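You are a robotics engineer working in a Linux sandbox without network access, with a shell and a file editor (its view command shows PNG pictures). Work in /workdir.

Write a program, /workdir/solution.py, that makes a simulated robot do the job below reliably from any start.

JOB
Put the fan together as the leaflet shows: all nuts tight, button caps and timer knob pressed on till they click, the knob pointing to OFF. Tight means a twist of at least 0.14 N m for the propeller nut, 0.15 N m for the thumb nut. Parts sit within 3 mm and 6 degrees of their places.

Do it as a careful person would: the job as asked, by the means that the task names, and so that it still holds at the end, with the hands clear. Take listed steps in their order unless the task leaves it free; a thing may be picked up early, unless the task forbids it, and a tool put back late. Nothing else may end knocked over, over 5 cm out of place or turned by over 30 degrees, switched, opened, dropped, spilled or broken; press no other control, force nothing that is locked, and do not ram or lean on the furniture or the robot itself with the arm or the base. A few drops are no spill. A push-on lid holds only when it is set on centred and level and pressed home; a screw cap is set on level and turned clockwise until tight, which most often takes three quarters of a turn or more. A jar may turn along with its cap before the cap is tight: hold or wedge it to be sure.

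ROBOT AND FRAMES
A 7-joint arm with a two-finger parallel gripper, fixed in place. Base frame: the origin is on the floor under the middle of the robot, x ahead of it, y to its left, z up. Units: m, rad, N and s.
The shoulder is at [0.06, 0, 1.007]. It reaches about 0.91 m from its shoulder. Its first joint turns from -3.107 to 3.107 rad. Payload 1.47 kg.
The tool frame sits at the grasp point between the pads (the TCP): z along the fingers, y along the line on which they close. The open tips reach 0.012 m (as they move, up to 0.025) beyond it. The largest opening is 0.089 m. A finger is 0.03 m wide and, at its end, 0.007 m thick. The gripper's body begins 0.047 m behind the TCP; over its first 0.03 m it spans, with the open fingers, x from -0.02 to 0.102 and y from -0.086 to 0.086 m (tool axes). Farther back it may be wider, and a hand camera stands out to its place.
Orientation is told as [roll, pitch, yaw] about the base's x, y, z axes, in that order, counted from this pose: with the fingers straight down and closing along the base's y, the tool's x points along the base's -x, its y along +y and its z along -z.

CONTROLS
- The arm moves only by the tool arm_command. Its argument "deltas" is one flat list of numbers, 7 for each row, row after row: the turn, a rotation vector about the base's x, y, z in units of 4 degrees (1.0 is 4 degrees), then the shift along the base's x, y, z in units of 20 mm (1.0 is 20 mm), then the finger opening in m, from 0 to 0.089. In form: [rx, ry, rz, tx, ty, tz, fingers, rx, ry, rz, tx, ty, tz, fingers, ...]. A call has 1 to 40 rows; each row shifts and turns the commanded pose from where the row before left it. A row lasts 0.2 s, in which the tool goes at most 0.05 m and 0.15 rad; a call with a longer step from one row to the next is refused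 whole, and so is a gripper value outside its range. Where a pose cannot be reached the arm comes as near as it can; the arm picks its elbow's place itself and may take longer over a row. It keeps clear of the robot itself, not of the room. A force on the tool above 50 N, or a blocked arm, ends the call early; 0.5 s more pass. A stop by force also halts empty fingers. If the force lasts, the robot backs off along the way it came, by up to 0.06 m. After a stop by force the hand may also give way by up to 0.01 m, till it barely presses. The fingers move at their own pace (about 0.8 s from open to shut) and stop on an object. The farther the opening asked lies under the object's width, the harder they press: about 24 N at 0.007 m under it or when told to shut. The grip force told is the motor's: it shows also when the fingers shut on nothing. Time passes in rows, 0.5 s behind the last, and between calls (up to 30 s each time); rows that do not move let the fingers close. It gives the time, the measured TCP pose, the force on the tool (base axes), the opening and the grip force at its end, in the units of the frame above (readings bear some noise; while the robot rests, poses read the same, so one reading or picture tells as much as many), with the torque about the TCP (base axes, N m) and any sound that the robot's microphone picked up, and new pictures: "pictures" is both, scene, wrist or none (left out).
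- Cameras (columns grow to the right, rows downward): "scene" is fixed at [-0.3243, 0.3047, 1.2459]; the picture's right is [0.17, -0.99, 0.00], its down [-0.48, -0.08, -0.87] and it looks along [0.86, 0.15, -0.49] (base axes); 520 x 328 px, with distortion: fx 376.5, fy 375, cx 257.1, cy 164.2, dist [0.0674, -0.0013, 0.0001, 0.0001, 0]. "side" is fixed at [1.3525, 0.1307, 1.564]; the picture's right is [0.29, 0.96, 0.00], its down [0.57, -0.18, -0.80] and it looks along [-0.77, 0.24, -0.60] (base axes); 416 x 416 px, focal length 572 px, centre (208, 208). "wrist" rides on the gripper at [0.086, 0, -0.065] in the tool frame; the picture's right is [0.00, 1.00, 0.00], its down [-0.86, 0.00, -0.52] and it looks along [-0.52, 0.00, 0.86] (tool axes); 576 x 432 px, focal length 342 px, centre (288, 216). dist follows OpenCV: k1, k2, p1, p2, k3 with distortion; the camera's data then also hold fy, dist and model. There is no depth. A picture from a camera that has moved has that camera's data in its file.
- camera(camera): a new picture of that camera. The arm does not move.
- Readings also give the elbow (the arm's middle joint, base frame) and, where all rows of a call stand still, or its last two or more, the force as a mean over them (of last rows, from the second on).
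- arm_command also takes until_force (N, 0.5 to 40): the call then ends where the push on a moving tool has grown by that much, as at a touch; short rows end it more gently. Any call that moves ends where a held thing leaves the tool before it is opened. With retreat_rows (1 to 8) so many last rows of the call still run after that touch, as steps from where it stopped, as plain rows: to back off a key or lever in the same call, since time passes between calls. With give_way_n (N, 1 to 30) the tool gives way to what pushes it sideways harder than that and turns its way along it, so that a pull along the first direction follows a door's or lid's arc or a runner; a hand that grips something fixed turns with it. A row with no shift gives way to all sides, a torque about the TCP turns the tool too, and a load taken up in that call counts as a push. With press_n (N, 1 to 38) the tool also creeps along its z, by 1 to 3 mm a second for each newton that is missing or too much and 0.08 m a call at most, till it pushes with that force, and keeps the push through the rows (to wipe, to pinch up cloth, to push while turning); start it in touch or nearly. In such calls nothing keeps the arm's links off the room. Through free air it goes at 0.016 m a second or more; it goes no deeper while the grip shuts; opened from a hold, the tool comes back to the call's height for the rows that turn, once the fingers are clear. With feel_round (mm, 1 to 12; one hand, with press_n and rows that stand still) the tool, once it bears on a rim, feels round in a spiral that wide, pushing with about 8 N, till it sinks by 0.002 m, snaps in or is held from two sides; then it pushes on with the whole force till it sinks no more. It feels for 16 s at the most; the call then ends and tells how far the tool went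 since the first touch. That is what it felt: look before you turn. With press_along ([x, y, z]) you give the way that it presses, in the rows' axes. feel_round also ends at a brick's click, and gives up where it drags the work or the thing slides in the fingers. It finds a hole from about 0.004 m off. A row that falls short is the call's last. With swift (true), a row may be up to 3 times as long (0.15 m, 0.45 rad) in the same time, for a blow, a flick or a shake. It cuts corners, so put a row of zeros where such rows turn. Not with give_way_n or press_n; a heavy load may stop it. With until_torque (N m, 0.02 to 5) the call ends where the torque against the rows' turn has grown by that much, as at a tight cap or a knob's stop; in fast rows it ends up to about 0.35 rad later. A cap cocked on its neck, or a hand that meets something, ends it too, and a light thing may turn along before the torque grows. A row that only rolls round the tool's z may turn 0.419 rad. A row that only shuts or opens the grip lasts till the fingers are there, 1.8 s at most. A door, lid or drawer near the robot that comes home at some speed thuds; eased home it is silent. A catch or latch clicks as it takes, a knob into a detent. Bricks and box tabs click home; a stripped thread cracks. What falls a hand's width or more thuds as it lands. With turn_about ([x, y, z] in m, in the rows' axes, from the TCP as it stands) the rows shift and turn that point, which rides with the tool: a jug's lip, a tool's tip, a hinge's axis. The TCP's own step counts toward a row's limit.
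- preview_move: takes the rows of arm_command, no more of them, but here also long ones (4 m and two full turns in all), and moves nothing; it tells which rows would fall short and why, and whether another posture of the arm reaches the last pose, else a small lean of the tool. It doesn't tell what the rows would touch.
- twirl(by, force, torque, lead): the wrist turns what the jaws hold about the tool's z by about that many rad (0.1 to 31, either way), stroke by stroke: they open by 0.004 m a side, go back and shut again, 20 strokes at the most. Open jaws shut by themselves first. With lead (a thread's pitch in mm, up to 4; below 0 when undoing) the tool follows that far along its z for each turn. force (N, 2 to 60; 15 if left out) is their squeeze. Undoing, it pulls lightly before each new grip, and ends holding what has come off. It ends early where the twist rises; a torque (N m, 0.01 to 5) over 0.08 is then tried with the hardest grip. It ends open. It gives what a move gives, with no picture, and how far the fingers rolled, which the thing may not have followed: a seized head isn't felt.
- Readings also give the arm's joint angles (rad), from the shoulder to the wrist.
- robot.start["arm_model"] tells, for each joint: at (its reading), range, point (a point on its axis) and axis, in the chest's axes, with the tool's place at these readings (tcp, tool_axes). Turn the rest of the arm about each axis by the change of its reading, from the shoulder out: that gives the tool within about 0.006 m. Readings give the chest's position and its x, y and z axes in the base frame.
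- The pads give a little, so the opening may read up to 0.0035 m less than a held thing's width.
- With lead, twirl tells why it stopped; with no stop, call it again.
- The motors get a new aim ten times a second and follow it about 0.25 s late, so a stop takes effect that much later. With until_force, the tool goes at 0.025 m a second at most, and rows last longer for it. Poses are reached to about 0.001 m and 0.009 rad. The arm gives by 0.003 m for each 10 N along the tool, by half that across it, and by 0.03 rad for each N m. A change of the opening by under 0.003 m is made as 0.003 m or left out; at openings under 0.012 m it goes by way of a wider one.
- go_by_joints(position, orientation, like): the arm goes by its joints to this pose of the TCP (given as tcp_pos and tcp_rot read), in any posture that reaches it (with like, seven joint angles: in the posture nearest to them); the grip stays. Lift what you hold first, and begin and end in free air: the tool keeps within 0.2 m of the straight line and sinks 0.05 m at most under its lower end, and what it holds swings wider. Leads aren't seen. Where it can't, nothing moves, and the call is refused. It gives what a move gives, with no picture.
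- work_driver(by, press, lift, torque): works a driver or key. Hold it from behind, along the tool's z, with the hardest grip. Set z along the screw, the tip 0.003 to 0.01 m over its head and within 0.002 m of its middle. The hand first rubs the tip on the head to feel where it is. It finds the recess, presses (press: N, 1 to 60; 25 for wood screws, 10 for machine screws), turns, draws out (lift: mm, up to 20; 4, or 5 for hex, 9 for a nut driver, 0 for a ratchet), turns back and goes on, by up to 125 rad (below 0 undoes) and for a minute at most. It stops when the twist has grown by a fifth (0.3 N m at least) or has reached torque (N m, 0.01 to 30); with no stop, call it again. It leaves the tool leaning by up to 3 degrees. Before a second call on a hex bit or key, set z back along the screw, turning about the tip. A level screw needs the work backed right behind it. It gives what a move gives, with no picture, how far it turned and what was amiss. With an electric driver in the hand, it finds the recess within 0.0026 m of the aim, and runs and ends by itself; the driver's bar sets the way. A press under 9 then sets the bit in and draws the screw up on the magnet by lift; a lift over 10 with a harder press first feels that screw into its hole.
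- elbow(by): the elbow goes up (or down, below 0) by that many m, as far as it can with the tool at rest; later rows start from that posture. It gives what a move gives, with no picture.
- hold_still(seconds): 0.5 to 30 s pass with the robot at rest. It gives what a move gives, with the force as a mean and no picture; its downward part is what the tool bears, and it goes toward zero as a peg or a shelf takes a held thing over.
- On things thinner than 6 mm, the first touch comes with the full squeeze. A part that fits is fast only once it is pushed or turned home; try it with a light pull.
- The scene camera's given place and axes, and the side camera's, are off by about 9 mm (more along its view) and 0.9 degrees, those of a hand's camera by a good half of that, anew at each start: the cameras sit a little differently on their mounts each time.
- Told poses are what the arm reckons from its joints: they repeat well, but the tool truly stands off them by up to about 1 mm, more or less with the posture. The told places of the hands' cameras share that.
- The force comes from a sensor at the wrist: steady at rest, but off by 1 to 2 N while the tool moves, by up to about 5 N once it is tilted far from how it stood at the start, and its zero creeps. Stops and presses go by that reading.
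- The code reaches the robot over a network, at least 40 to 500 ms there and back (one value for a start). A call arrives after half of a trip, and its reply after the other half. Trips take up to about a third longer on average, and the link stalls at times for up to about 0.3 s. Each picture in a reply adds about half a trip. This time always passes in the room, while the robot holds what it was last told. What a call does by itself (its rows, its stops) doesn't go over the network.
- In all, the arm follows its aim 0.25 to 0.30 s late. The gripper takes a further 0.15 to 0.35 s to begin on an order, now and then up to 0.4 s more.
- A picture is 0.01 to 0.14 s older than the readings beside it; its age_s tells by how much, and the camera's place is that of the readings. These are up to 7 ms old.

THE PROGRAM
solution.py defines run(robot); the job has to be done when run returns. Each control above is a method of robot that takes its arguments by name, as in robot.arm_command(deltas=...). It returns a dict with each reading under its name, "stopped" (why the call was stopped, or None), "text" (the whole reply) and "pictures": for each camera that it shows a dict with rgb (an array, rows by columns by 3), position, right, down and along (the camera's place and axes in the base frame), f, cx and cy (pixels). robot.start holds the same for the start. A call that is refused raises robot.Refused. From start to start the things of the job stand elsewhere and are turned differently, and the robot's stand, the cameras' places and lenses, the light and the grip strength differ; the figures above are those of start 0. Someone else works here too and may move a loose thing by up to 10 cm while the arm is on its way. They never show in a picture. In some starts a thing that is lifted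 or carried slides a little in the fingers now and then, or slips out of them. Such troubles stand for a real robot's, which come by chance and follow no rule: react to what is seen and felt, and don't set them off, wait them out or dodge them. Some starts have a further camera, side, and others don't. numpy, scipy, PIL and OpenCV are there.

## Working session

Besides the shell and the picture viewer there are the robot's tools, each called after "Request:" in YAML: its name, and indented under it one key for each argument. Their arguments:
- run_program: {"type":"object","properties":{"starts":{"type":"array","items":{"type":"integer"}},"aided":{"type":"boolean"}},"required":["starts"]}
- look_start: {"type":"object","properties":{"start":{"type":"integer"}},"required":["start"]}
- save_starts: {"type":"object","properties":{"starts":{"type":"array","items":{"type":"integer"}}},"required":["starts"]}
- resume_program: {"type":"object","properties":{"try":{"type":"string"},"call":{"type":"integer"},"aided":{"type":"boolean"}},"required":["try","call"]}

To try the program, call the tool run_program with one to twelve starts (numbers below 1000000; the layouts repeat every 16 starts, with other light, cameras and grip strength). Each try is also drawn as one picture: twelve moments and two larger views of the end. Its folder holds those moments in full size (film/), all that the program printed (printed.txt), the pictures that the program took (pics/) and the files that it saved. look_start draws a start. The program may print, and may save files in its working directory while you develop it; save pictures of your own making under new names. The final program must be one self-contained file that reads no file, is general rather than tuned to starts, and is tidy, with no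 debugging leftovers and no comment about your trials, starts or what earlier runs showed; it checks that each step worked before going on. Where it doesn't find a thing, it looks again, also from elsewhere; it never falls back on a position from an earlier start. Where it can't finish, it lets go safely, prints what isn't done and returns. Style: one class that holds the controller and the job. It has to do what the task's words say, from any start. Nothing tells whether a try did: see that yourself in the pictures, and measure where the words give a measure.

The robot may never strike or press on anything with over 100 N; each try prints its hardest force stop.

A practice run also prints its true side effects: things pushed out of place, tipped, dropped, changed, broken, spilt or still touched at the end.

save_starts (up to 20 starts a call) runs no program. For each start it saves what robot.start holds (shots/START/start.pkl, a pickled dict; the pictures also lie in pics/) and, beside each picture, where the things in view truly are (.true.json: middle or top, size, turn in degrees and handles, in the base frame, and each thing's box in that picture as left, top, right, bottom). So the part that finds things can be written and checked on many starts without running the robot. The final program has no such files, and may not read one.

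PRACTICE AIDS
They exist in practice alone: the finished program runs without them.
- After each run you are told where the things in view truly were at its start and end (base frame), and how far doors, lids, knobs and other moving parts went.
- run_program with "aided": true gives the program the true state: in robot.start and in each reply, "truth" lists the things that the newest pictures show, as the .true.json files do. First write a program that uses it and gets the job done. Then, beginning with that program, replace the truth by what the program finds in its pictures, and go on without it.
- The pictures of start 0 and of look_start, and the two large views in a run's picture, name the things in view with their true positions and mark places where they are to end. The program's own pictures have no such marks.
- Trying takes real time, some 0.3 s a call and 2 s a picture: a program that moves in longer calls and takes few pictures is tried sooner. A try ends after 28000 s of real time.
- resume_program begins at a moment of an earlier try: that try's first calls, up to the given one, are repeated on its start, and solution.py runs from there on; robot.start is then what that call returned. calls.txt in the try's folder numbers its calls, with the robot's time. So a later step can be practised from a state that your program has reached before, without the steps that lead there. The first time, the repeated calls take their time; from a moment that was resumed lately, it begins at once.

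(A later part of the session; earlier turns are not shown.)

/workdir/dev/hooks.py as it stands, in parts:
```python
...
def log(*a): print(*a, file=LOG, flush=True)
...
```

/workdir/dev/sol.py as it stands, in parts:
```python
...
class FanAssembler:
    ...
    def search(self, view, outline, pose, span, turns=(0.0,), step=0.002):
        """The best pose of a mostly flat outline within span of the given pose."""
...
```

```bash
cd /workdir; cat dev/sol.py | sed -n 850,1270p
```

```text
    def plan_grasp(self, step, thing):
        """The heading and the smallest lean that leave room at the part and also serve at its place."""
        foot, blocks = thing["pose"][:3], self.obstacles(thing)
        headings = self.outward(foot) + SWINGS
        wanted = 17 if FITTINGS[step.kind].pitch else 8
        choices = []
        for lean in LEANS:
            sweep = self.sweep(step, lean)
            if len(sweep) < 3:
                continue
            merit = np.minimum(self.room(step.kind, foot, lean, headings, blocks), 0.008)
            merit -= 0.015 * lean + 0.0005 * np.abs(SWINGS) + 0.001 * max(wanted - len(sweep), 0)
            for place, heading in self.blocked:
                if np.linalg.norm(place - foot) < 0.02:
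                    merit -= 0.02 * (np.abs(headings - heading) < 0.5)
            choices.append((merit.max(), headings[merit.argmax()], lean))
        if not choices or max(choices)[0] < -0.5:
            raise RuntimeError(f"the {step.kind} is out of reach")
        return max(choices)[1:]

    # ------------------------------------------------------ picking and placing

    def holds(self, kind):
        return -0.0045 < self.now["opening"] - FITTINGS[kind].width < 0.003

    def shut_on(self, kind):
        return self.pause(1, FITTINGS[kind].width - 0.009)

    def open_from(self, kind):
        return self.pause(1, FITTINGS[kind].width + FINGER_ROOM)

    def hover_open(self, kind, foot, heading, lean):
        """Goes over a part with the fingers open for it. Gives the place in the hand that its foot is to have."""
        offset = self.foot_in_hand(kind, lean)
        self.rise()
        self.grip = FITTINGS[kind].width + FINGER_ROOM
        self.hover(offset, foot, heading, lean)
        return offset

    def candidate(self, kind):
        """The likeliest known part of a kind. If there is none, the table is searched, also for a fallen one."""
        def known():
            return [thing for thing in self.things if thing["kind"] == kind]

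        if not known():
            views = self.survey()
            for spot in self.suspects(kind, views) if SHAPES[kind].rims and not known() else []:
                if self.stand_up(kind, spot):
                    break
        if not known():
            raise RuntimeError(f"the {kind} was not found")
        return max(known(), key=lambda thing: thing["score"])

    def still_there(self, thing):
        """Takes a new look at a thing from above, and a second one out of the hand's shadow if it does not show.
        One that has fallen is stood up. One that has gone is forgotten, and whatever else shows is noted."""
        view, kind, before = self.look(), thing["kind"], thing["pose"]
        if SHAPES[kind].rims and "studied" not in thing:
            rest = self.best_rest(kind, [view], before, 0.012, 24)
            if rest.tilt and rest.share > 0.45:
                self.forget(thing)
                self.stand_up(kind, before[:2])
                return False
        if any(other is thing for other in self.note(view, before, 0.07)):
            return True
        view = self.look_at(before[:3], self.outward(before), CAMERA_TILT, 0.3)
        if any(other is thing for other in self.note(view, before, 0.07)):
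            return True
        self.forget(thing)
        for other in self.note(view, before, 0.13):
            if other["kind"] == kind:
                other["score"] += thing["score"]
        return False

    def seen_close(self, thing):
        """A last look from just over a thing. It may be hidden from there, so it is only doubted once."""
        view, kind = self.look(), thing["kind"]
        pose, share = self.fit_part(kind, view, thing["pose"], close=True)
        if share > 0.5 and np.linalg.norm((pose - thing["pose"])[:2]) < 0.003 and self.looks_like(kind, view, pose):
            thing["pose"] = pose
            return True
        thing["doubts"] = thing.get("doubts", 0) + 1
        return thing["doubts"] > 1

    def pick(self, step):
        kind = step.kind
        for _ in range(6):
            thing = self.candidate(kind)
            heading, lean = self.plan_grasp(step, thing)
            self.hover_open(kind, thing["pose"], heading, lean)
            if not self.still_there(thing):
                continue
            heading, lean = self.plan_grasp(step, thing)
            offset = self.foot_in_hand(kind, lean)
            if abs(heading - self.heading) + abs(lean - self.lean) > 0.05:
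                self.hover(offset, thing["pose"], heading, lean)
            short = self.descend(offset, thing["pose"][:3] + 0.035 * UP, heading, lean)
            if short < 0.003 and not self.seen_close(thing):
                continue
            if short > 0.003 or self.descend(offset, thing["pose"][:3], heading, lean) > 0.0025:
                self.blocked.append((thing["pose"][:3], heading))
                continue
            self.send(self.shut_on(kind) + self.pause())
            if self.holds(kind):
                tcp, axes = self.measured()
                self.load = dict(kind=kind, offset=(thing["pose"][:3] - tcp) @ axes * [1, 0, 1], lean=lean,
                                 turn=thing["pose"][3] - heading, source=thing, heading=heading)
                self.rise()
                if self.holds(kind):
                    self.forget(thing)
                    return
                self.load = None
            self.send(self.open_from(kind))
        raise RuntimeError(f"the {kind} could not be picked up")

    def measure_load(self, view):
        """Finds how the part really lies between the fingers. It may have slid or tipped there."""
        load = self.load
        kind, foot, frame = load["kind"], self.where(load["offset"]), self.hand_axes(self.heading, 0)
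        pose = np.r_[foot, self.heading + load["turn"]]
        outline = self.part_outline(kind, view, pose, close=True)
        tilt = self.lean - load["lean"]

        def model(values):
            turn = frame @ self.hand_axes(0, tilt + values[3]) @ self.hand_axes(load["turn"] + values[4], 0)
            return np.c_[outline[:, :3] @ turn.T + foot + frame @ values[:3], outline[:, 3:] @ turn.T]

        leeway = (0.002, 0.001, 0.002, 0.035, 0.03 if kind == "grille" else 1e-5)
        fits = [self.fit(view, model, (x, 0, z, 0, 0), leeway, (6, 4, 2.5, 2), 0.4)
                for x in np.arange(-2, 3) * 0.003 for z in np.arange(-2, 2) * 0.003]
        values, share = max(fits, key=lambda result: result[1] - 25 * np.linalg.norm(result[0][:3]))
        if share < 0.42:
            raise RuntimeError(f"the {kind} does not lie straight in the fingers")
        load["offset"] = load["offset"] + frame @ values[:3] @ self.axes
        load["lean"] -= values[3]
        load["turn"] += values[4]
        girth = 0.12 if kind == "grille" else SHAPES[kind].girth + 0.002
        self.hide(view, self.project(view, np.vstack([self.circle(*foot[:2], foot[2] + z, girth, 24)[:, :3]
                                                      for z in (0, SHAPES[kind].top)])))

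    def placing_heading(self, step):
        sweep = self.sweep(step, self.load["lean"])
        if not len(sweep):
            raise RuntimeError(f"the place of the {step.kind} is out of reach")
        if FITTINGS[step.kind].pitch:
            return sweep[-1]
        if step.kind == "grille":
            return sweep.mean() + self.wrap(self.housing[3] - self.load["turn"] - sweep.mean(), np.pi / 2)
        foot = self.seat(step, FITTINGS[step.kind].home)
        room = self.room(step.kind, foot, self.load["lean"], sweep, self.obstacles(step))
        return sweep[np.argmax(np.minimum(room, 0.01) - 0.001 * np.abs(sweep - self.outward(foot)))]

    def check_load(self):
        if not self.holds(self.load["kind"]):
            kind, self.load = self.load["kind"], None
            raise RuntimeError(f"the {kind} slipped out of the fingers")

    def set_on(self, step):
        """Carries the part to its place and slides it on. The fingers keep hold of it."""
        kind, load = step.kind, self.load
        for _ in range(2):
            self.hover(load["offset"], self.seat(step, 0), self.placing_heading(step), load["lean"])
            self.check_load()
            view = self.look()
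            self.measure_load(view)
            if kind == "grille" or self.track_housing(view):
                break
            self.check_housing()
        heading, seat = self.placing_heading(step), self.seat(step, FITTINGS[kind].on)
        self.descend(load["offset"], self.seat(step, 0.026), heading, load["lean"])
        load["free"] = self.now["force"][2]
        self.check_load()
        self.sync()
        self.descend(load["offset"], seat - 0.002 * UP, heading, load["lean"])

        def gap():
            return self.where(load["offset"])[2] - seat[2]

        for force, options in ((8, {}), (10, {"feel_round": 4})):
            if gap() > 0.002:
                self.press(force, **options)
                self.check_load()
        if gap() > 0.003:
            self.measure_load(self.look())
        if not -0.015 < gap() < 0.003:
            raise RuntimeError(f"the {kind} did not go on")

    def let_go(self, kind):
        self.load = None
        self.send(self.open_from(kind) + self.pause())

    def release(self, step):
        """Empties the fingers. A part that is still being carried is set down where it came from,
        but one that has caught at its place is left there."""
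        load = self.load
        if load and self.holds(step.kind) and not ("free" in load and self.holds_fast()):
            self.hover(load["offset"], load["source"]["pose"], load["heading"], load["lean"])
            self.descend(load["offset"], load["source"]["pose"][:3] - 0.002 * UP)
            self.things.append(load["source"])
        if 0 < self.grip < FITTINGS[step.kind].width:
            self.let_go(step.kind)

    def height_on_place(self, step, view):
        """The height of the part's foot over the housing, or None if the view does not show it at its place."""
        fitting, fits = FITTINGS[step.kind], []
        for height in np.arange(fitting.home, fitting.on + 0.011, 0.003):
            pose = np.r_[self.seat(step, height), self.housing[3]]
            outline = self.part_outline(step.kind, view, pose, close=True)
            pose, share = self.fit_pose(view, outline, pose, (3e-4, 3e-4, 0.003, 1e-3))
            centred = np.linalg.norm((pose[:3] - self.seat(step, 0))[:2]) < 0.003
            if share > 0.6 and centred and self.has_colour(step.kind, view, pose):
                fits.append((share, pose[2] - self.housing[2]))
        return max(fits)[1] if fits else None

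    def inspect(self, step):
        """Looks aslant at a step's place, from several sides if in doubt. Gives the part's height there, if any,
        and whether the step is done: the part was felt or heard to go home, and is not seen to sit wrong."""
        fitting, found = FITTINGS[step.kind], None
        for swing in (0.0, 0.7, -0.7):
            top = self.seat(step, max(fitting.home + SHAPES[step.kind].top, 0))
            heading = self.outward(top) + swing
            side = self.hand_axes(heading, 0)[:, 1]
            side *= np.copysign(0.09, side @ (self.on_housing(0.03, 0) - top))
            view = self.look_at(top + side, heading, CAMERA_TILT, 0.19)
            if not self.track_housing(view):
                self.check_housing()
                continue
            height = self.height_on_place(step, view)
            if height is None:
                continue
            found = height
            if not self.fast and fitting.on > fitting.home:
                break
            if abs(height - fitting.home) < 0.003 and (step.kind != "knob" or abs(self.off_error(step, view)) < 0.07):
                return height, True
        return found, self.fast and found is None

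    # ---------------------------------------------------- turning and pressing

    def holds_fast(self):
        """A light pull on the part in the fingers: does it resist, or does it come along?"""
        start, origin = self.measured()[0], np.zeros(3)
        self.sync()
        for lift in np.arange(2, 11) * 0.001:
            self.send(self.path(origin, start + lift * UP))
            if self.now["force"][2] < self.load["free"] - 2.5:
                break
            if self.now["tcp_pos"][2] > start[2] + 0.003:
                return False
        self.send(self.path(origin, start))
        return True

    def start_thread(self, step):
        """Gives the nut its first turn before the fingers let go of it."""
        load = self.load
        foot = self.tcp + self.axes @ load["offset"]
        self.send(self.path(load["offset"], foot, self.sweep(step, load["lean"])[0], load["lean"]),
                  press_n=4, press_along=[0, 0, -1])
        self.check_load()
        if step.kind == "propeller nut" and not self.holds_fast():
            raise RuntimeError(f"the thread of the {step.kind} did not catch")

    def regrip(self, step, foot, heading, lean):
        """Opens, swings round the part to heading and shuts on it again. Gives the foot's place in the hand."""
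        offset = self.foot_in_hand(step.kind, lean)
        rows = self.open_from(step.kind) + self.path(offset, foot, self.heading, lean)
        stopped = self.send(rows + self.path(offset, foot, heading, lean) + self.shut_on(step.kind))
        if stopped or not self.holds(step.kind):
            raise RuntimeError(f"the fingers lost the {step.kind}")
        return offset

    def twist(self, foot):
        """The torque with which the part resists being turned clockwise."""
        return self.now["ft_torque"][2] + np.cross(self.now["tcp_pos"] - foot, self.now["force"])[2]

    def come_down(self, step, height, heading, lean):
        """Brings the open fingers down round the part at its place."""
        foot = self.seat(step, height)
        offset = self.hover_open(step.kind, foot, heading, lean)
        if self.descend(offset, foot, heading, lean) > 0.003:
            raise RuntimeError(f"the fingers do not get round the {step.kind}")

    def screw_down(self, step, height):
        """Runs a nut down in strokes about its own axis until it is tight."""
        fitting, lean = FITTINGS[step.kind], self.working_lean(step)
        sweep, height = self.sweep(step, lean), np.clip(height, fitting.home, fitting.on)
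        self.come_down(step, height, sweep[-1], lean)
        lead = (sweep[-1] - sweep[0]) * fitting.pitch / (2 * np.pi)
        for _ in range(int(1.7 * (fitting.on - fitting.home) / lead) + 3):
            offset = self.regrip(step, self.seat(step, height), sweep[-1], lean)
            foot = self.seat(step, height - lead)
            rows = self.path(offset, foot, self.heading, lean) + self.path(offset, foot, sweep[0], lean)
            stopped = self.send(rows, until_torque=0.15)
            height = max(height - lead * (sweep[-1] - self.heading) / (sweep[-1] - sweep[0]), fitting.home)
            if stopped and self.tighten(step, self.seat(step, height), sweep, lean):
                self.fast = True
                return
        raise RuntimeError(f"the {step.kind} did not get tight")

    def tighten(self, step, foot, sweep, lean):
        """Turns on in small steps, and tells whether the twist came to be enough."""
        offset = self.regrip(step, foot, sweep[-1], lean)
        twists = [0.0]
        for heading in sweep[-2::-1][:16]:
            self.send(self.path(offset, foot, heading, lean))
            twists.append(self.twist(foot))
            if np.mean(twists[-2:]) > TIGHT or twists[-1] > 1.25 * TIGHT:
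                return True
        return np.mean(sorted(twists)[-3:]) > 0.9 * TIGHT

    def off_error(self, step, view):
        """The turn that takes the knob's line to OFF, or NaN if the line is not seen."""
        direction = self.pointer(view, self.seat(step, FITTINGS["knob"].on))
        return np.nan if direction is None else self.wrap(self.housing[3] + OFF - direction)

    def point_to_off(self, step):
        """Turns the knob on its post until its line points to OFF."""
        lean, height = self.working_lean(step), FITTINGS["knob"].on
        sweep, foot = self.sweep(step, lean), self.seat(step, height)
        offset = self.foot_in_hand("knob", lean)
        self.come_down(step, height, sweep.mean(), lean)
        for turn in range(12):
            error = self.off_error(step, self.look())
            if abs(error) < 0.03:
                return
            if np.isnan(error):
                self.send(self.path(offset, foot, sweep[[0, -1][turn % 2]], lean))
                continue
            half = np.clip(error, sweep[0] - sweep[-1], sweep[-1] - sweep[0]) / 2
            self.regrip(step, foot, sweep.mean() - half, lean)
            self.send(self.path(offset, foot, sweep.mean() + half, lean))
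            self.let_go("knob")
        raise RuntimeError("the knob does not point to OFF")

    def click_home(self, step):
        """Presses on the part's top with the shut finger tips until it clicks."""
        top = self.seat(step, FITTINGS[step.kind].on + SHAPES[step.kind].height)
        heading, over = self.outward(top), np.r_[top[:2], self.table + TRAVEL_HEIGHT]
        for lean in LEANS:
            axes, offset = self.hand_axes(heading, lean), np.array([-0.014 if lean else 0, 0, -self.tip_length(0)])
            if self.spare_reach(over - axes @ offset, axes) > 0.008:
                break
        self.hover(offset, top, heading, lean)
        self.set_grip(0.0)
        self.descend(offset, top - 0.003 * UP, heading, lean)
        for force in (22, 28, 36):
            if not self.fast:
                self.press(force, SLANT)
        self.rise()
        self.sync()
        if not self.fast:
            raise RuntimeError(f"the {step.kind} did not click")

    # ------------------------------------------------------------------- the job

    def bring(self, step):
        """Fetches a part and sets it on. A nut gets its first turn and a cap a press while the fingers hold it."""
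        fitting = FITTINGS[step.kind]
        self.pick(step)
        self.set_on(step)
        if fitting.pitch:
            self.start_thread(step)
        elif fitting is CAP:
            self.press(16, SLANT)
        self.fast |= fitting.on == fitting.home
        self.let_go(step.kind)

    def fasten(self, step, height):
        if step.kind == "knob":
            self.point_to_off(step)
        if FITTINGS[step.kind].pitch:
            self.screw_down(step, height)
        elif not self.fast:
            self.click_home(step)

    def do_step(self, step):
        """Acts and looks in turns. What the look at the place shows decides what is done next.
        A part that was just let go there but is not recognised may sit cocked; fastening sets it straight."""
        height, self.fast, self.searched = None, False, []
        for _ in range(ROUNDS):
            brought = False
            try:
                if height is None:
                    self.bring(step)
                    brought = True
                else:
                    self.fasten(step, height)
            except RuntimeError as trouble:
                print(trouble)
            self.release(step)
            height, done = self.inspect(step)
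            if done:
                return
            if brought and height is None:
                height = FITTINGS[step.kind].on
        raise RuntimeError(f"the {step.kind} is not home")

    def assemble(self):
        try:
            self.calibrate(self.find_housing())
            self.survey()
            for step in STEPS:
                self.do_step(step)
                self.done.append(step)
        except RuntimeError as trouble:
            print("Not done:", ", ".join(step.kind for step in STEPS if step not in self.done), "-", trouble)
        self.rise()


def run(robot):
    FanAssembler(robot).assemble()
```

```bash
cd /workdir; cat dev/hooks.py; grep -n "go_by\|blocked\|robot's body\|unwind" runs/062_start243/log.txt | cut -c1-330 | head -40
```

```text
# ---------------------------------------------------------------- development log
import time, traceback
np.set_printoptions(precision=4, suppress=True, linewidth=250)
LOG = open("log.txt", "w")
KEYS = ('t','tcp_pos','tcp_rot','force','ft_torque','opening','finger_force','joint angles','stopped','text','pictures','elbow','chest position','chest axes','truth',"joints allow a turn about the tool's z of",'mean force','stops so far')
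NAME = {'shaft spacer':'spacer','orange propeller':'propeller','front grille':'grille','blue button cap':'blue cap','white button cap':'white cap','red button cap':'red cap','timer knob':'knob'}
def log(*a): print(*a, file=LOG, flush=True)
class Spy:
    def __init__(s, r): s.r = r; s.start = r.start; s.Refused = r.Refused; s.n = 0; s.pics = 0; s.truth = []; s.t = 0
    def __getattr__(s, name):
        def call(**k):
            o = getattr(s.r, name)(**k); s.n += 1; s.t = o.get('t', s.t)
            if name == 'camera':
                s.truth = o.get('truth') or []; log(f'  #{s.n} picture'); return o
            extra = [l for l in o['text'].split('\n') if l.split(':')[0] not in KEYS and l != o['stopped']]
            opts = {a: b for a, b in k.items() if a not in ('deltas', 'press_along')}
            log(f'  #{s.n}', o['t'], len(k.get('deltas', [])) // 7, opts or '', 'p', o['tcp_pos'], 'r', o['tcp_rot'], 'F', o['force'], 'T', o['ft_torque'][2], 'op', o['opening'], o['finger_force'], 'J', np.round(o['joint angles'],2).tolist(), ('STOP ' + o['stopped'][:60]) if o['stopped'] else '', ' | '.join(extra)[:200])
            return o
        return call
def short(x):
    if isinstance(x, dict): return {k: short(v) for k, v in x.items() if k in ('kind', 'pose', 'score', 'offset', 'lean', 'turn')} if 'image' not in x else 'view'
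    if isinstance(x, Step): return f'{x.kind}({x.x},{x.y})'
    if isinstance(x, (tuple, list)): return [short(v) for v in x]
    if isinstance(x, np.ndarray): return x.round(4).tolist()
    if isinstance(x, (float, np.floating)): return round(float(x), 4)
    return x
def near_truth(self, kind, p):
    L = [t for t in self.robot.truth if NAME.get(t['name'], t['name']) == kind]
    if not L: return ''
    t = min(L, key=lambda t: np.linalg.norm(np.subtract(t['centre'][:2], p[:2])))
    return f"TRUTH {t['centre'][:2]} z {t['foot_top_z'][0]} yaw {t['yaw']} tilt {t['tilt']}"
def traced(name):
    f = getattr(FanAssembler, name)
    def g(self, *a, **k):
        if name in ('do_step', 'survey', 'check_housing', 'point_to_off', 'inspect', 'find_housing', 'click_home', 'tighten', 'screw_down', 'start_thread', 'stand_up', 'turn_up'): log('>>', name, short(a), 't', self.robot.t)
        try: r = f(self, *a, **k)
        except RuntimeError as e:
            log('!!', name, e); raise
        more = ''
        if name in ('track_housing', 'calibrate'): more = f"{short(self.housing)} mount {short(self.mount) if name == 'calibrate' else ''} " + near_truth(self, 'fan housing', self.housing)
        if name == 'survey': more = [(t['kind'], short(t['pose'][:2]), round(float(t['score']), 1)) for t in self.things]
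        if name in ('still_there','seen_close'): more = near_truth(self, a[0]['kind'], a[0]['pose'])
        if name == 'measure_load': p = self.where(self.load['offset']); more = f"{short(self.load)} foot {short(p)} yaw {np.degrees(self.heading + self.load['turn']):.1f} " + near_truth(self, self.load['kind'], p)
        if name == 'study': more = near_truth(self, a[0], a[1] if r is None else r[-2:])
        if name == 'pick': more = short(self.load)
        if name == 'height_on_place': more = near_truth(self, a[0].kind, self.seat(a[0], 0))
        if name == 'pointer' and len(self.done) < 11: return r
        if name in ('track_housing','measure_load','height_on_place','still_there','seen_close'): more += f' shares {self.shares[-5:]}'
        if name == 'survey': r, r0 = None, r
        log('<<', name, short(a) if name in ('still_there','seen_close') else '', short(r), more)
        return r0 if name == 'survey' else r
    setattr(FanAssembler, name, g)
for n in 'do_step survey inspect point_to_off off_error check_housing find_housing click_home tighten calibrate track_housing still_there plan_grasp measure_load pick height_on_place descend twist holds_fast seen_close screw_down start_thread suspects study stand_up turn_up'.split():
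    if hasattr(FanAssembler, n): traced(n)
_fit = FanAssembler.fit
def run(robot):
    t0 = time.time(); A = FanAssembler(Spy(robot))
    try: A.assemble()
    except Exception: log(traceback.format_exc()); print(traceback.format_exc()[-400:])
    print('done', len(A.done), 'sim', A.robot.t, 'real', round(time.time() - t0))

def _fit2(self, *a, **k):
    r = _fit(self, *a, **k); self.shares = getattr(self, 'shares', [])[-7:] + [round(float(r[1]), 2)]; return r
FanAssembler.fit = _fit2
274:  #156 346.6 37 {'press_n': 4} p [0.2134, 0.4945, 0.8502] r [0.002, 0.002, -1.306] F [1.0, -0.7, 0.2] T 0.02 op 0.0232 27.0 J [-0.96, -0.52, 2.13, 1.99, 0.55, 0.93, -0.95] STOP stopped in row 16: the arm was blocked (arm near the robot's 
396:  #232 587.2 22  p [0.2826, 0.6362, 0.9217] r [-0.002, 0.419, -1.904] F [0.4, 0.5, -0.1] T 0.01 op 0.0355 0.0 J [-1.06, -1.74, 1.11, 1.62, 2.0, 1.7, -0.63]  out of reach, approached as far as the arm can: row 20 (row 20: the arm would meet the robot's body; short by 0.021 m and 0.122 rad)
412:  #238 597.8 2 {'until_force': 4} p [0.3079, 0.435, 0.7992] r [0.0, 0.0, -1.782] F [0.0, 0.3, -0.3] T 0.01 op 0.0355 0.1 J [-1.01, -2.0, 1.2, 2.01, 1.85, 2.07, -1.08]  out of reach, approached as far as the arm can: row 2 (row 2: the arm would meet the robot's body; short by 0.023 m and 0.0 rad)
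424:  #244 612.5 2 {'until_force': 4} p [0.3066, 0.4361, 0.8001] r [0.001, -0.002, 1.794] F [0.3, 0.5, -0.3] T 0.01 op 0.0355 0.1 J [-1.01, -2.01, 1.19, 2.01, 1.86, 2.08, 1.63]  out of reach, approached as far as the arm can: row 2 (row 2: the arm would meet the robot's body; short by 0.025 m and 0.0 rad)
437:  #251 629.3 2 {'until_force': 4} p [0.3091, 0.4357, 0.8] r [-0.005, 0.097, -1.191] F [0.3, 0.3, 0.0] T 0.01 op 0.0355 0.0 J [-1.02, -2.02, 1.21, 2.07, 1.94, 2.1, -1.69]  out of reach, approached as far as the arm can: row 2 (row 2: the arm would meet the robot's body; short by 0.024 m and 0.0 rad)
445:  #255 635.3 2  p [0.3068, 0.4355, 0.924] r [0.001, 0.281, -2.335] F [0.2, 0.4, -0.1] T 0.01 op 0.0355 0.1 J [-1.02, -2.02, 0.92, 2.17, 1.84, 2.11, -0.55]  out of reach, approached as far as the arm can: row 1 (row 1: the arm would meet the robot's body; short by 0.0 m and 0.052 rad)
446:  #256 636.5 4 {'until_force': 4} p [0.3059, 0.4343, 0.9237] r [0.002, 0.281, -2.379] F [0.1, 0.5, -0.3] T -0.01 op 0.0355 0.2 J [-1.01, -2.02, 0.92, 2.17, 1.83, 2.1, -0.51]  out of reach, approached as far as the arm can: row 2 (row 2: the arm would meet the robot's body; short by 0.037 m and 0.0 rad)
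473:  #270 674.8 37 {'press_n': 4} p [0.3544, 0.4931, 0.8514] r [0.005, 0.284, -2.07] F [0.6, 0.2, 0.3] T 0.01 op 0.0232 27.4 J [-1.03, -1.86, 1.22, 1.98, 1.93, 1.8, -0.78] STOP stopped in row 20: the arm was blocked (arm near the robot's 
478:  #273 679.2 4  p [0.3157, 0.4979, 0.9173] r [-0.002, 0.387, -2.087] F [0.2, 0.4, -0.1] T 0.0 op 0.0365 0.2 J [-1.03, -2.0, 0.99, 2.09, 2.03, 1.98, -0.68]  out of reach, approached as far as the arm can: row 2 (row 2: the arm would meet the robot's body; short by 0.028 m and 0.07 rad)
479:  #274 680.1 3  p [0.3155, 0.4987, 0.9173] r [-0.002, 0.386, -2.089] F [0.2, 0.3, -0.1] T 0.01 op 0.0365 0.1 J [-1.03, -1.99, 0.99, 2.08, 2.03, 1.98, -0.67]  out of reach, approached as far as the arm can: row 1 (row 1: the arm would meet the robot's body; short by 0.029 m and 0.07 rad)
480:  #275 681.3 6  p [0.3114, 0.4989, 0.918] r [0.002, 0.403, -2.033] F [0.3, 0.1, -0.2] T 0.01 op 0.0365 0.0 J [-1.01, -2.0, 1.0, 2.11, 2.05, 1.98, -0.73]  out of reach, approached as far as the arm can: row 2 (row 2: the arm would meet the robot's body; short by 0.024 m and 0.087 rad)
484:  #277 682.7 3  p [0.3081, 0.5064, 0.9197] r [-0.002, 0.435, -2.026] F [0.0, 0.3, -0.3] T 0.0 op 0.0365 0.1 J [-1.0, -2.02, 0.99, 2.12, 2.09, 1.97, -0.71]  out of reach, approached as far as the arm can: row 1 (row 1: the arm would meet the robot's body; short by 0.009 m and 0.035 rad)
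485:  #278 683.7 3  p [0.3071, 0.5073, 0.9195] r [0.002, 0.442, -2.026] F [0.3, 0.3, -0.2] T 0.01 op 0.0365 0.1 J [-1.0, -2.02, 0.99, 2.12, 2.09, 1.96, -0.7]  out of reach, approached as far as the arm can: row 1 (row 1: the arm would meet the robot's body; short by 0.012 m and 0.052 rad)
486:  #279 684.9 5  p [0.3071, 0.5075, 0.9197] r [0.0, 0.443, -2.018] F [0.1, 0.5, -0.3] T -0.01 op 0.0365 0.0 J [-1.0, -2.02, 1.0, 2.12, 2.09, 1.96, -0.71]  out of reach, approached as far as the arm can: row 2 (row 2: the arm would meet the robot's body; short by 0.013 m and 0.052 rad)
491:  #282 686.4 4  p [0.307, 0.5075, 0.9196] r [0.002, 0.443, -2.018] F [0.0, 0.4, -0.2] T -0.01 op 0.0365 0.0 J [-1.0, -2.02, 1.0, 2.12, 2.09, 1.96, -0.71] STOP stopped in row 1: the arm was blocked (arm near the robot's  
492:!! find_housing stopped in row 1: the arm was blocked (arm near the robot's body); the commanded pose is now the measured one
493:!! check_housing stopped in row 1: the arm was blocked (arm near the robot's body); the commanded pose is now the measured one
494:!! inspect stopped in row 1: the arm was blocked (arm near the robot's body); the commanded pose is now the measured one
495:!! do_step stopped in row 1: the arm was blocked (arm near the robot's body); the commanded pose is now the measured one
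```

```bash
cd /workdir; ls runs/062_start243; grep -n "go_by" runs/062_start243/calls.txt; head -5 runs/062_start243/log.txt | cut -c1-300; wc -l runs/062_start243/log.txt; cat runs/062_start243/printed.txt | tail -20
```

```text
calls.txt
film
film.png
log.txt
pics
printed.txt
solution.py
91:91 175.1 s go_by_joints
>> find_housing [] t 0
  #1 picture
  #2 4.9 19  p [0.2977, 0.5055, 1.0154] r [-0.003, 0.546, -2.012] F [-0.1, -0.3, 0.1] T -0.01 op 0.0887 0.1 J [1.12, -0.06, 0.02, 2.19, 0.01, 0.47, -0.0]  
  #3 picture
<< find_housing  view 
495 runs/062_start243/log.txt
Not done: thumb nut, thumb nut, blue cap, white cap, red cap, knob - stopped in row 1: the arm was blocked (arm near the robot's body); the commanded pose is now the measured one
done 6 sim 686.4 real 1081
```

```bash
cd /workdir; grep "^  #.* J \[" runs/062_start243/log.txt | sed -E 's/^  (#[0-9]+) ([0-9.]+) ([0-9]+) .* p (\[[^]]*\]) r (\[[^]]*\]).* J (\[[^]]*\])(.*)/\1 \3 \4 \5 \6 \7/' | cut -c1-150 | awk 'NR>=52 && NR<=190 && (NR<=66 || NR%4==0)'
```

```text
#77 1 [0.2848, 0.566, 0.8323] [0.004, 0.005, 1.927] [1.94, 0.94, -1.06, 1.53, 0.86, 1.2, 1.93]   
#78 1 [0.2848, 0.566, 0.8323] [0.004, 0.005, 1.927] [1.94, 0.94, -1.06, 1.53, 0.86, 1.2, 1.93]   
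#79 1 [0.2848, 0.566, 0.8323] [0.004, 0.005, 1.929] [1.94, 0.94, -1.06, 1.53, 0.86, 1.2, 1.93]   
#80 1 [0.2848, 0.566, 0.8323] [0.004, 0.005, 1.929] [1.94, 0.94, -1.06, 1.53, 0.86, 1.2, 1.93]   
#81 2 [0.2848, 0.566, 0.8323] [0.004, 0.003, 1.929] [1.94, 0.94, -1.06, 1.53, 0.86, 1.2, 1.93]   
#82 2 [0.2848, 0.5671, 0.9084] [-0.004, 0.002, 1.929] [1.94, 0.84, -1.12, 1.46, 0.76, 1.32, 1.98]   
#83 20 [0.3539, 0.4957, 0.8982] [-0.003, 0.539, -1.95] [1.44, 0.21, -0.38, 2.22, 0.63, 0.23, -0.68]   
#85 1 [0.3536, 0.4959, 0.9134] [-0.003, 0.538, -1.95] [1.47, 0.18, -0.42, 2.22, 0.55, 0.26, -0.61]   
#86 7 [0.3822, 0.5565, 0.8997] [0.002, 0.543, -1.248] [1.14, 0.47, -0.24, 1.74, 0.82, 0.78, -1.5]   
#88 1 [0.3822, 0.5572, 0.9141] [0.002, 0.543, -1.25] [1.14, 0.45, -0.24, 1.72, 0.79, 0.8, -1.47]   
#89 12 [0.2918, 0.4681, 0.9001] [-0.006, 0.548, -2.649] [2.56, 0.3, -1.4, 2.37, -0.21, 0.3, 0.93]   
#90 2 [0.2913, 0.4683, 0.9595] [0.004, 0.552, -2.644] [2.95, 0.26, -1.79, 2.3, -0.22, 0.48, 0.89]   
#91 0 [0.2913, 0.4685, 0.9599] [0.004, 0.553, -2.642] [-0.15, -0.22, 1.32, 2.3, -0.29, 0.49, 0.94]   
#92 3 [0.2915, 0.467, 0.8997] [0.004, 0.543, -2.647] [-0.62, -0.25, 1.78, 2.36, -0.34, 0.33, 1.03]   
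#94 1 [0.2916, 0.4677, 0.9131] [0.0, 0.543, -2.649] [-0.54, -0.22, 1.7, 2.34, -0.37, 0.37, 1.04]   
#96 3 [0.2849, 0.5653, 0.8344] [-0.004, 0.002, 0.448] [-1.6, -0.65, 2.7, 1.58, 0.31, 0.98, -2.58]   
#100 13 [0.2848, 0.5656, 0.8326] [-0.002, -0.005, 1.932] [-1.14, -1.04, 1.94, 1.53, 1.0, 1.27, 1.87]   
#104 13 [0.2851, 0.5651, 0.8301] [-0.003, -0.002, 1.929] [-1.14, -1.04, 1.94, 1.54, 1.0, 1.26, 1.87]   
#108 13 [0.2849, 0.5649, 0.8279] [-0.005, 0.002, 1.931] [-1.13, -1.06, 1.93, 1.53, 1.02, 1.28, 1.86]   
#112 1 [0.2851, 0.5652, 0.8279] [-0.002, -0.003, 0.363] [-1.57, -0.67, 2.66, 1.59, 0.35, 0.97, -2.52]   
#116 19 [0.3541, 0.4952, 0.9002] [0.002, 0.545, -1.939] [-1.24, -0.3, 2.29, 2.18, 0.93, 0.32, -0.9]   
#123 2 [0.5487, 0.6125, 0.7826] [0.003, 0.36, -2.239] [-1.92, -1.26, 2.41, 0.88, 0.87, 0.86, -0.32]   
#128 3 [0.2844, 0.5644, 0.8747] [-0.004, 0.365, -2.244] [-1.04, -0.59, 2.18, 1.95, 0.66, 0.56, -0.1]   
#132 4 [0.3531, 0.4947, 0.9231] [-0.002, 0.548, -1.953] [-1.21, -0.22, 2.25, 2.2, 0.75, 0.33, -0.75]   
#139 2 [0.1771, 0.4114, 0.7751] [0.0, 0.003, -1.847] [-1.0, -0.33, 2.32, 2.39, 0.46, 0.56, -0.34]   
#146 4 [0.2701, 0.5279, 1.0153] [-0.002, 0.541, -1.946] [-0.38, -0.41, 1.47, 2.11, 0.74, 0.63, -0.51]   
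#154 22 [0.214, 0.494, 0.8669] [-0.002, -0.002, 0.529] [-1.14, -0.38, 2.35, 1.99, 0.34, 0.91, -2.64]   
#158 2 [0.2126, 0.4942, 0.9097] [0.002, 0.003, -1.304] [-0.88, -0.43, 2.03, 1.93, 0.44, 1.05, -0.88]   
#163 4 [0.2131, 0.4941, 0.8494] [-0.002, 0.004, 0.525] [0.35, 0.53, 1.02, 1.98, -0.56, 0.94, -2.01]   
#167 15 [0.2127, 0.4937, 0.8484] [0.004, 0.0, 0.524] [0.36, 0.52, 1.01, 1.99, -0.55, 0.92, -2.01]   
#171 15 [0.2137, 0.4944, 0.8461] [0.002, 0.0, 0.529] [0.37, 0.52, 0.99, 1.99, -0.55, 0.92, -2.02]   
#175 15 [0.2137, 0.4943, 0.8457] [-0.002, 0.0, 0.529] [0.38, 0.52, 0.98, 1.99, -0.54, 0.92, -2.03]   
#179 10 [0.2134, 0.4945, 0.8457] [-0.002, -0.002, 0.531] [0.41, 0.5, 0.94, 1.99, -0.52, 0.91, -2.05]   
#183 1 [0.2132, 0.4945, 0.8456] [-0.001, -0.005, 0.14] [0.47, 0.46, 0.87, 2.0, -0.46, 0.89, -1.69]   
#187 17 [0.2872, 0.4301, 0.9221] [0.0, 0.543, -1.864] [0.22, -0.19, 0.9, 2.5, 0.81, 0.3, -0.85]   
#194 2 [0.1097, 0.4275, 0.7744] [0.002, 0.0, -1.688] [-0.74, -0.39, 2.23, 2.37, 0.56, 0.6, -0.4]   
#199 2 [0.3557, 0.6359, 0.8491] [0.002, 0.01, -0.103] [-1.75, -1.08, 2.53, 0.83, 0.56, 1.35, -2.1]  STOP stopped in row 2: the force on the tool chang
#203 17 [0.2566, 0.6395, 0.9199] [-0.002, 0.543, -2.004] [-1.03, -2.01, 0.94, 1.79, 2.23, 1.74, -0.42]   
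#208 3 [0.3548, 0.6356, 0.8512] [0.004, 0.002, 0.396] [-1.61, -1.6, 1.12, 0.8, 1.92, 1.87, -2.74]   
#212 13 [0.3561, 0.6354, 0.8491] [0.0, 0.005, 1.876] [-1.59, -1.52, 1.32, 0.78, 1.71, 1.78, 2.05]   
#216 13 [0.3562, 0.6358, 0.8485] [0.002, 0.003, 1.875] [-1.59, -1.52, 1.33, 0.77, 1.7, 1.78, 2.05]   
#220 13 [0.3557, 0.6358, 0.8473] [-0.003, -0.002, 1.871] [-1.58, -1.52, 1.33, 0.8, 1.71, 1.78, 2.04]   
#224 13 [0.3553, 0.6362, 0.8462] [0.003, 0.002, -0.335] [-1.58, -1.54, 1.28, 0.81, 1.75, 1.79, -2.03]  STOP stopped in row 5: the torque grew by the a
#228 2 [0.3556, 0.6359, 0.8462] [0.002, 0.0, 0.201] [-1.58, -1.54, 1.3, 0.8, 1.74, 1.79, -2.57]   
#232 22 [0.2826, 0.6362, 0.9217] [-0.002, 0.419, -1.904] [-1.06, -1.74, 1.11, 1.62, 2.0, 1.7, -0.63]   out of reach, approached as far as the arm can:
#239 3 [0.3081, 0.4348, 0.9092] [0.0, 0.002, -1.782] [-1.08, -1.74, 1.06, 1.9, 1.58, 2.1, -1.14]   
```

```bash
cd /workdir; cat > dev/t20.py <<'EOF'
import re, glob, sys, numpy as np
for f in sorted(glob.glob('runs/0[56]*_start*/log.txt')):
    J=[]; n=0; blk=0; oor=0
    for l in open(f):
        m=re.search(r'^  #(\d+) \S+ (\d+) .* J (\[[^]]*\])(.*)',l)
        if m:
            J.append(eval(m.group(3))); n+= "'like'" in l; blk+='blocked' in m.group(4); oor+='out of reach' in m.group(4)
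    if len(J)<100: continue
    J=np.array(J)
    print(f.split('/')[1], len(J), 'gbj',n,'blk',blk,'oor',oor,'J1',J[:,0].min(),J[:,0].max(),'J2',J[:,1].min(),J[:,1].max(),'J3',J[:,2].min(),J[:,2].max(),'J5',J[:,4].min(),J[:,4].max())
EOF
python dev/t20.py; grep -h "blocked" runs/050_start201/log.txt runs/050_start206/log.txt runs/053_start217/log.txt runs/055_start226/log.txt runs/062_start322/log.txt | cut -c1-260
```

```text
050_start200 360 gbj 1 blk 0 oor 1 J1 0.59 3.05 J2 -0.43 1.31 J3 -2.09 0.74 J5 -0.63 1.05
050_start201 323 gbj 1 blk 1 oor 0 J1 -0.02 3.05 J2 -0.95 1.1 J3 -1.46 1.05 J5 -0.82 0.93
050_start202 318 gbj 0 blk 0 oor 3 J1 0.75 2.17 J2 -0.65 1.16 J3 -1.16 0.29 J5 -0.56 0.78
050_start203 338 gbj 1 blk 0 oor 1 J1 0.36 3.08 J2 -0.61 1.26 J3 -2.04 0.66 J5 -0.67 0.92
050_start204 351 gbj 0 blk 0 oor 0 J1 0.92 2.07 J2 -0.44 1.16 J3 -0.9 0.34 J5 -0.36 0.71
050_start205 337 gbj 0 blk 0 oor 0 J1 0.83 2.12 J2 -0.55 1.11 J3 -0.85 0.6 J5 -0.45 0.56
050_start206 311 gbj 2 blk 1 oor 1 J1 0.17 3.06 J2 -0.93 1.11 J3 -1.87 1.05 J5 -1.73 0.86
050_start207 373 gbj 0 blk 0 oor 0 J1 0.7 1.89 J2 -0.41 1.31 J3 -0.87 0.37 J5 -0.32 0.85
050_start208 330 gbj 0 blk 0 oor 3 J1 0.72 2.18 J2 -0.66 1.2 J3 -1.19 0.35 J5 -0.31 0.9
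050_start209 478 gbj 1 blk 0 oor 14 J1 0.49 2.92 J2 -0.77 1.31 J3 -1.22 0.81 J5 -0.98 0.75
050_start210 331 gbj 3 blk 0 oor 0 J1 0.42 2.46 J2 -0.73 0.8 J3 -1.15 0.91 J5 -1.04 1.03
050_start211 302 gbj 0 blk 0 oor 4 J1 0.83 2.18 J2 -0.66 1.2 J3 -1.04 0.49 J5 -0.44 0.75
053_start209 394 gbj 0 blk 0 oor 10 J1 0.63 2.02 J2 -0.25 1.31 J3 -0.63 0.91 J5 -0.77 0.39
053_start210 328 gbj 0 blk 0 oor 0 J1 0.14 2.01 J2 -0.68 1.12 J3 -1.09 1.55 J5 -0.98 0.76
053_start212 341 gbj 0 blk 0 oor 0 J1 0.9 2.12 J2 -0.49 1.15 J3 -0.89 0.38 J5 -0.32 0.7
053_start213 334 gbj 0 blk 0 oor 0 J1 0.67 2.05 J2 -0.62 1.23 J3 -1.0 0.31 J5 -0.21 0.71
053_start214 313 gbj 0 blk 0 oor 0 J1 0.7 2.23 J2 -0.68 1.14 J3 -1.09 0.52 J5 -0.46 0.73
053_start215 333 gbj 0 blk 0 oor 0 J1 0.78 2.05 J2 -0.62 1.2 J3 -1.0 0.32 J5 -0.31 0.72
053_start216 355 gbj 0 blk 0 oor 0 J1 0.81 1.94 J2 -0.41 1.31 J3 -0.92 0.42 J5 -0.97 0.64
053_start217 333 gbj 1 blk 1 oor 0 J1 0.1 3.05 J2 -0.95 1.09 J3 -1.46 1.0 J5 -0.82 0.89
053_start218 347 gbj 0 blk 0 oor 3 J1 0.88 2.3 J2 -0.65 1.18 J3 -1.27 0.38 J5 -0.6 0.98
053_start219 333 gbj 0 blk 0 oor 0 J1 0.7 2.06 J2 -0.61 1.24 J3 -1.2 0.38 J5 -0.26 0.91
053_start220 348 gbj 0 blk 0 oor 0 J1 0.98 2.04 J2 -0.46 1.2 J3 -0.87 0.27 J5 -0.55 0.77
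053_start221 325 gbj 0 blk 0 oor 0 J1 1.08 2.09 J2 -0.56 1.13 J3 -0.93 0.35 J5 -0.34 0.64
054_start212 114 gbj 0 blk 0 oor 0 J1 0.87 2.29 J2 -0.48 1.08 J3 -1.04 0.13 J5 -0.4 0.64
055_start222 308 gbj 1 blk 0 oor 0 J1 -0.11 3.01 J2 -0.93 1.11 J3 -1.5 1.06 J5 -0.87 0.94
055_start223 358 gbj 0 blk 0 oor 0 J1 0.9 1.98 J2 -0.43 1.33 J3 -0.97 0.17 J5 -0.48 0.87
055_start224 328 gbj 1 blk 0 oor 3 J1 0.51 2.45 J2 -0.66 1.2 J3 -1.29 0.71 J5 -0.61 1.0
055_start225 382 gbj 0 blk 0 oor 7 J1 0.57 1.88 J2 -0.25 1.32 J3 -0.94 0.7 J5 -0.45 0.7
055_start226 334 gbj 1 blk 1 oor 0 J1 0.67 2.55 J2 -0.68 1.13 J3 -1.29 0.57 J5 -0.75 0.74
055_start227 330 gbj 0 blk 0 oor 4 J1 0.84 2.12 J2 -0.66 1.19 J3 -1.1 0.31 J5 -0.31 0.8
055_start228 347 gbj 0 blk 0 oor 2 J1 0.88 2.09 J2 -0.49 1.2 J3 -0.99 0.23 J5 -0.39 0.74
055_start229 336 gbj 0 blk 0 oor 0 J1 0.76 2.06 J2 -0.62 1.25 J3 -1.02 0.15 J5 -0.36 0.76
055_start230 309 gbj 0 blk 0 oor 0 J1 0.72 2.23 J2 -0.68 1.05 J3 -1.08 0.42 J5 -0.5 0.72
055_start231 325 gbj 0 blk 0 oor 0 J1 0.7 2.05 J2 -0.62 1.2 J3 -1.0 0.47 J5 -0.35 0.75
055_start232 373 gbj 0 blk 0 oor 1 J1 0.64 1.64 J2 -0.41 1.32 J3 -0.67 0.71 J5 -0.59 0.53
055_start233 333 gbj 1 blk 0 oor 0 J1 0.16 3.05 J2 -0.95 1.09 J3 -1.49 0.89 J5 -0.75 0.88
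062_start243 220 gbj 1 blk 3 oor 16 J1 -1.95 2.95 J2 -2.02 1.04 J3 -1.79 2.7 J5 -0.62 2.25
062_start303 359 gbj 0 blk 0 oor 0 J1 0.85 1.92 J2 -0.41 1.31 J3 -0.96 0.27 J5 -0.3 0.79
062_start311 328 gbj 0 blk 0 oor 0 J1 0.75 2.06 J2 -0.63 1.22 J3 -1.09 0.3 J5 -0.46 0.64
062_start322 328 gbj 1 blk 1 oor 0 J1 0.29 2.55 J2 -0.68 1.04 J3 -1.3 0.89 J5 -0.74 0.74
062_start335 364 gbj 0 blk 0 oor 2 J1 0.9 2.09 J2 -0.43 1.34 J3 -1.05 0.09 J5 -0.48 0.84
062_start338 335 gbj 0 blk 0 oor 0 J1 1.02 2.33 J2 -0.69 1.08 J3 -1.18 0.26 J5 -0.44 0.83
062_start372 350 gbj 0 blk 0 oor 0 J1 0.71 2.09 J2 -0.48 1.13 J3 -0.92 0.64 J5 -0.56 0.67
062_start378 325 gbj 0 blk 0 oor 4 J1 0.82 2.19 J2 -0.66 1.18 J3 -1.27 0.49 J5 -0.34 0.97
062_start383 360 gbj 0 blk 0 oor 0 J1 0.62 1.87 J2 -0.41 1.32 J3 -0.81 0.55 J5 -0.46 0.6
062_start385 373 gbj 0 blk 0 oor 7 J1 0.76 1.9 J2 -0.25 1.31 J3 -0.78 0.32 J5 -0.21 0.58
062_start394 327 gbj 0 blk 0 oor 2 J1 0.83 2.18 J2 -0.66 1.19 J3 -1.17 0.37 J5 -0.35 0.87
  #276 732.9 37 {'press_n': 4} p [0.1656, 0.5847, 0.8532] r [0.007, 0.098, 2.351] F [-0.9, 0.1, 0.4] T -0.02 op 0.0231 27.3 J [1.97, 0.71, -0.73, 1.55, 0.41, 1.12, 1.95] STOP stopped in row 37: the arm was blocked (arm near the robot's 
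  #224 577.8 37 {'press_n': 4} p [0.3493, 0.4423, 0.8547] r [-0.005, 0.525, -3.002] F [0.2, 0.9, 1.2] T -0.01 op 0.0231 25.5 J [2.25, 0.52, -1.17, 2.28, 0.06, 0.36, 1.01] STOP stopped in row 27: the arm was blocked (arm near the robot's 
  #278 694.7 37 {'press_n': 4} p [0.1643, 0.5867, 0.8527] r [0.006, 0.106, 2.478] F [-0.7, -0.3, 0.1] T -0.03 op 0.0233 25.5 J [1.97, 0.7, -0.72, 1.56, 0.39, 1.1, 1.84] STOP stopped in row 36: the arm was blocked (arm near the robot's 
  #224 594.9 37 {'press_n': 4} p [0.3044, 0.4945, 0.8495] r [0.004, 0.007, 2.447] F [1.2, -1.5, 0.0] T -0.01 op 0.0231 25.3 J [2.02, 0.73, -1.1, 1.81, 0.74, 1.08, 1.34] STOP stopped in row 35: the arm was blocked (arm near the robot's 
  #226 562.5 37 {'press_n': 4} p [0.3076, 0.4922, 0.8518] r [0.004, 0.0, 2.391] F [1.4, -0.1, 0.6] T -0.03 op 0.0231 27.5 J [2.02, 0.73, -1.11, 1.82, 0.74, 1.08, 1.38] STOP stopped in row 35: the arm was blocked (arm near the robot's 
```

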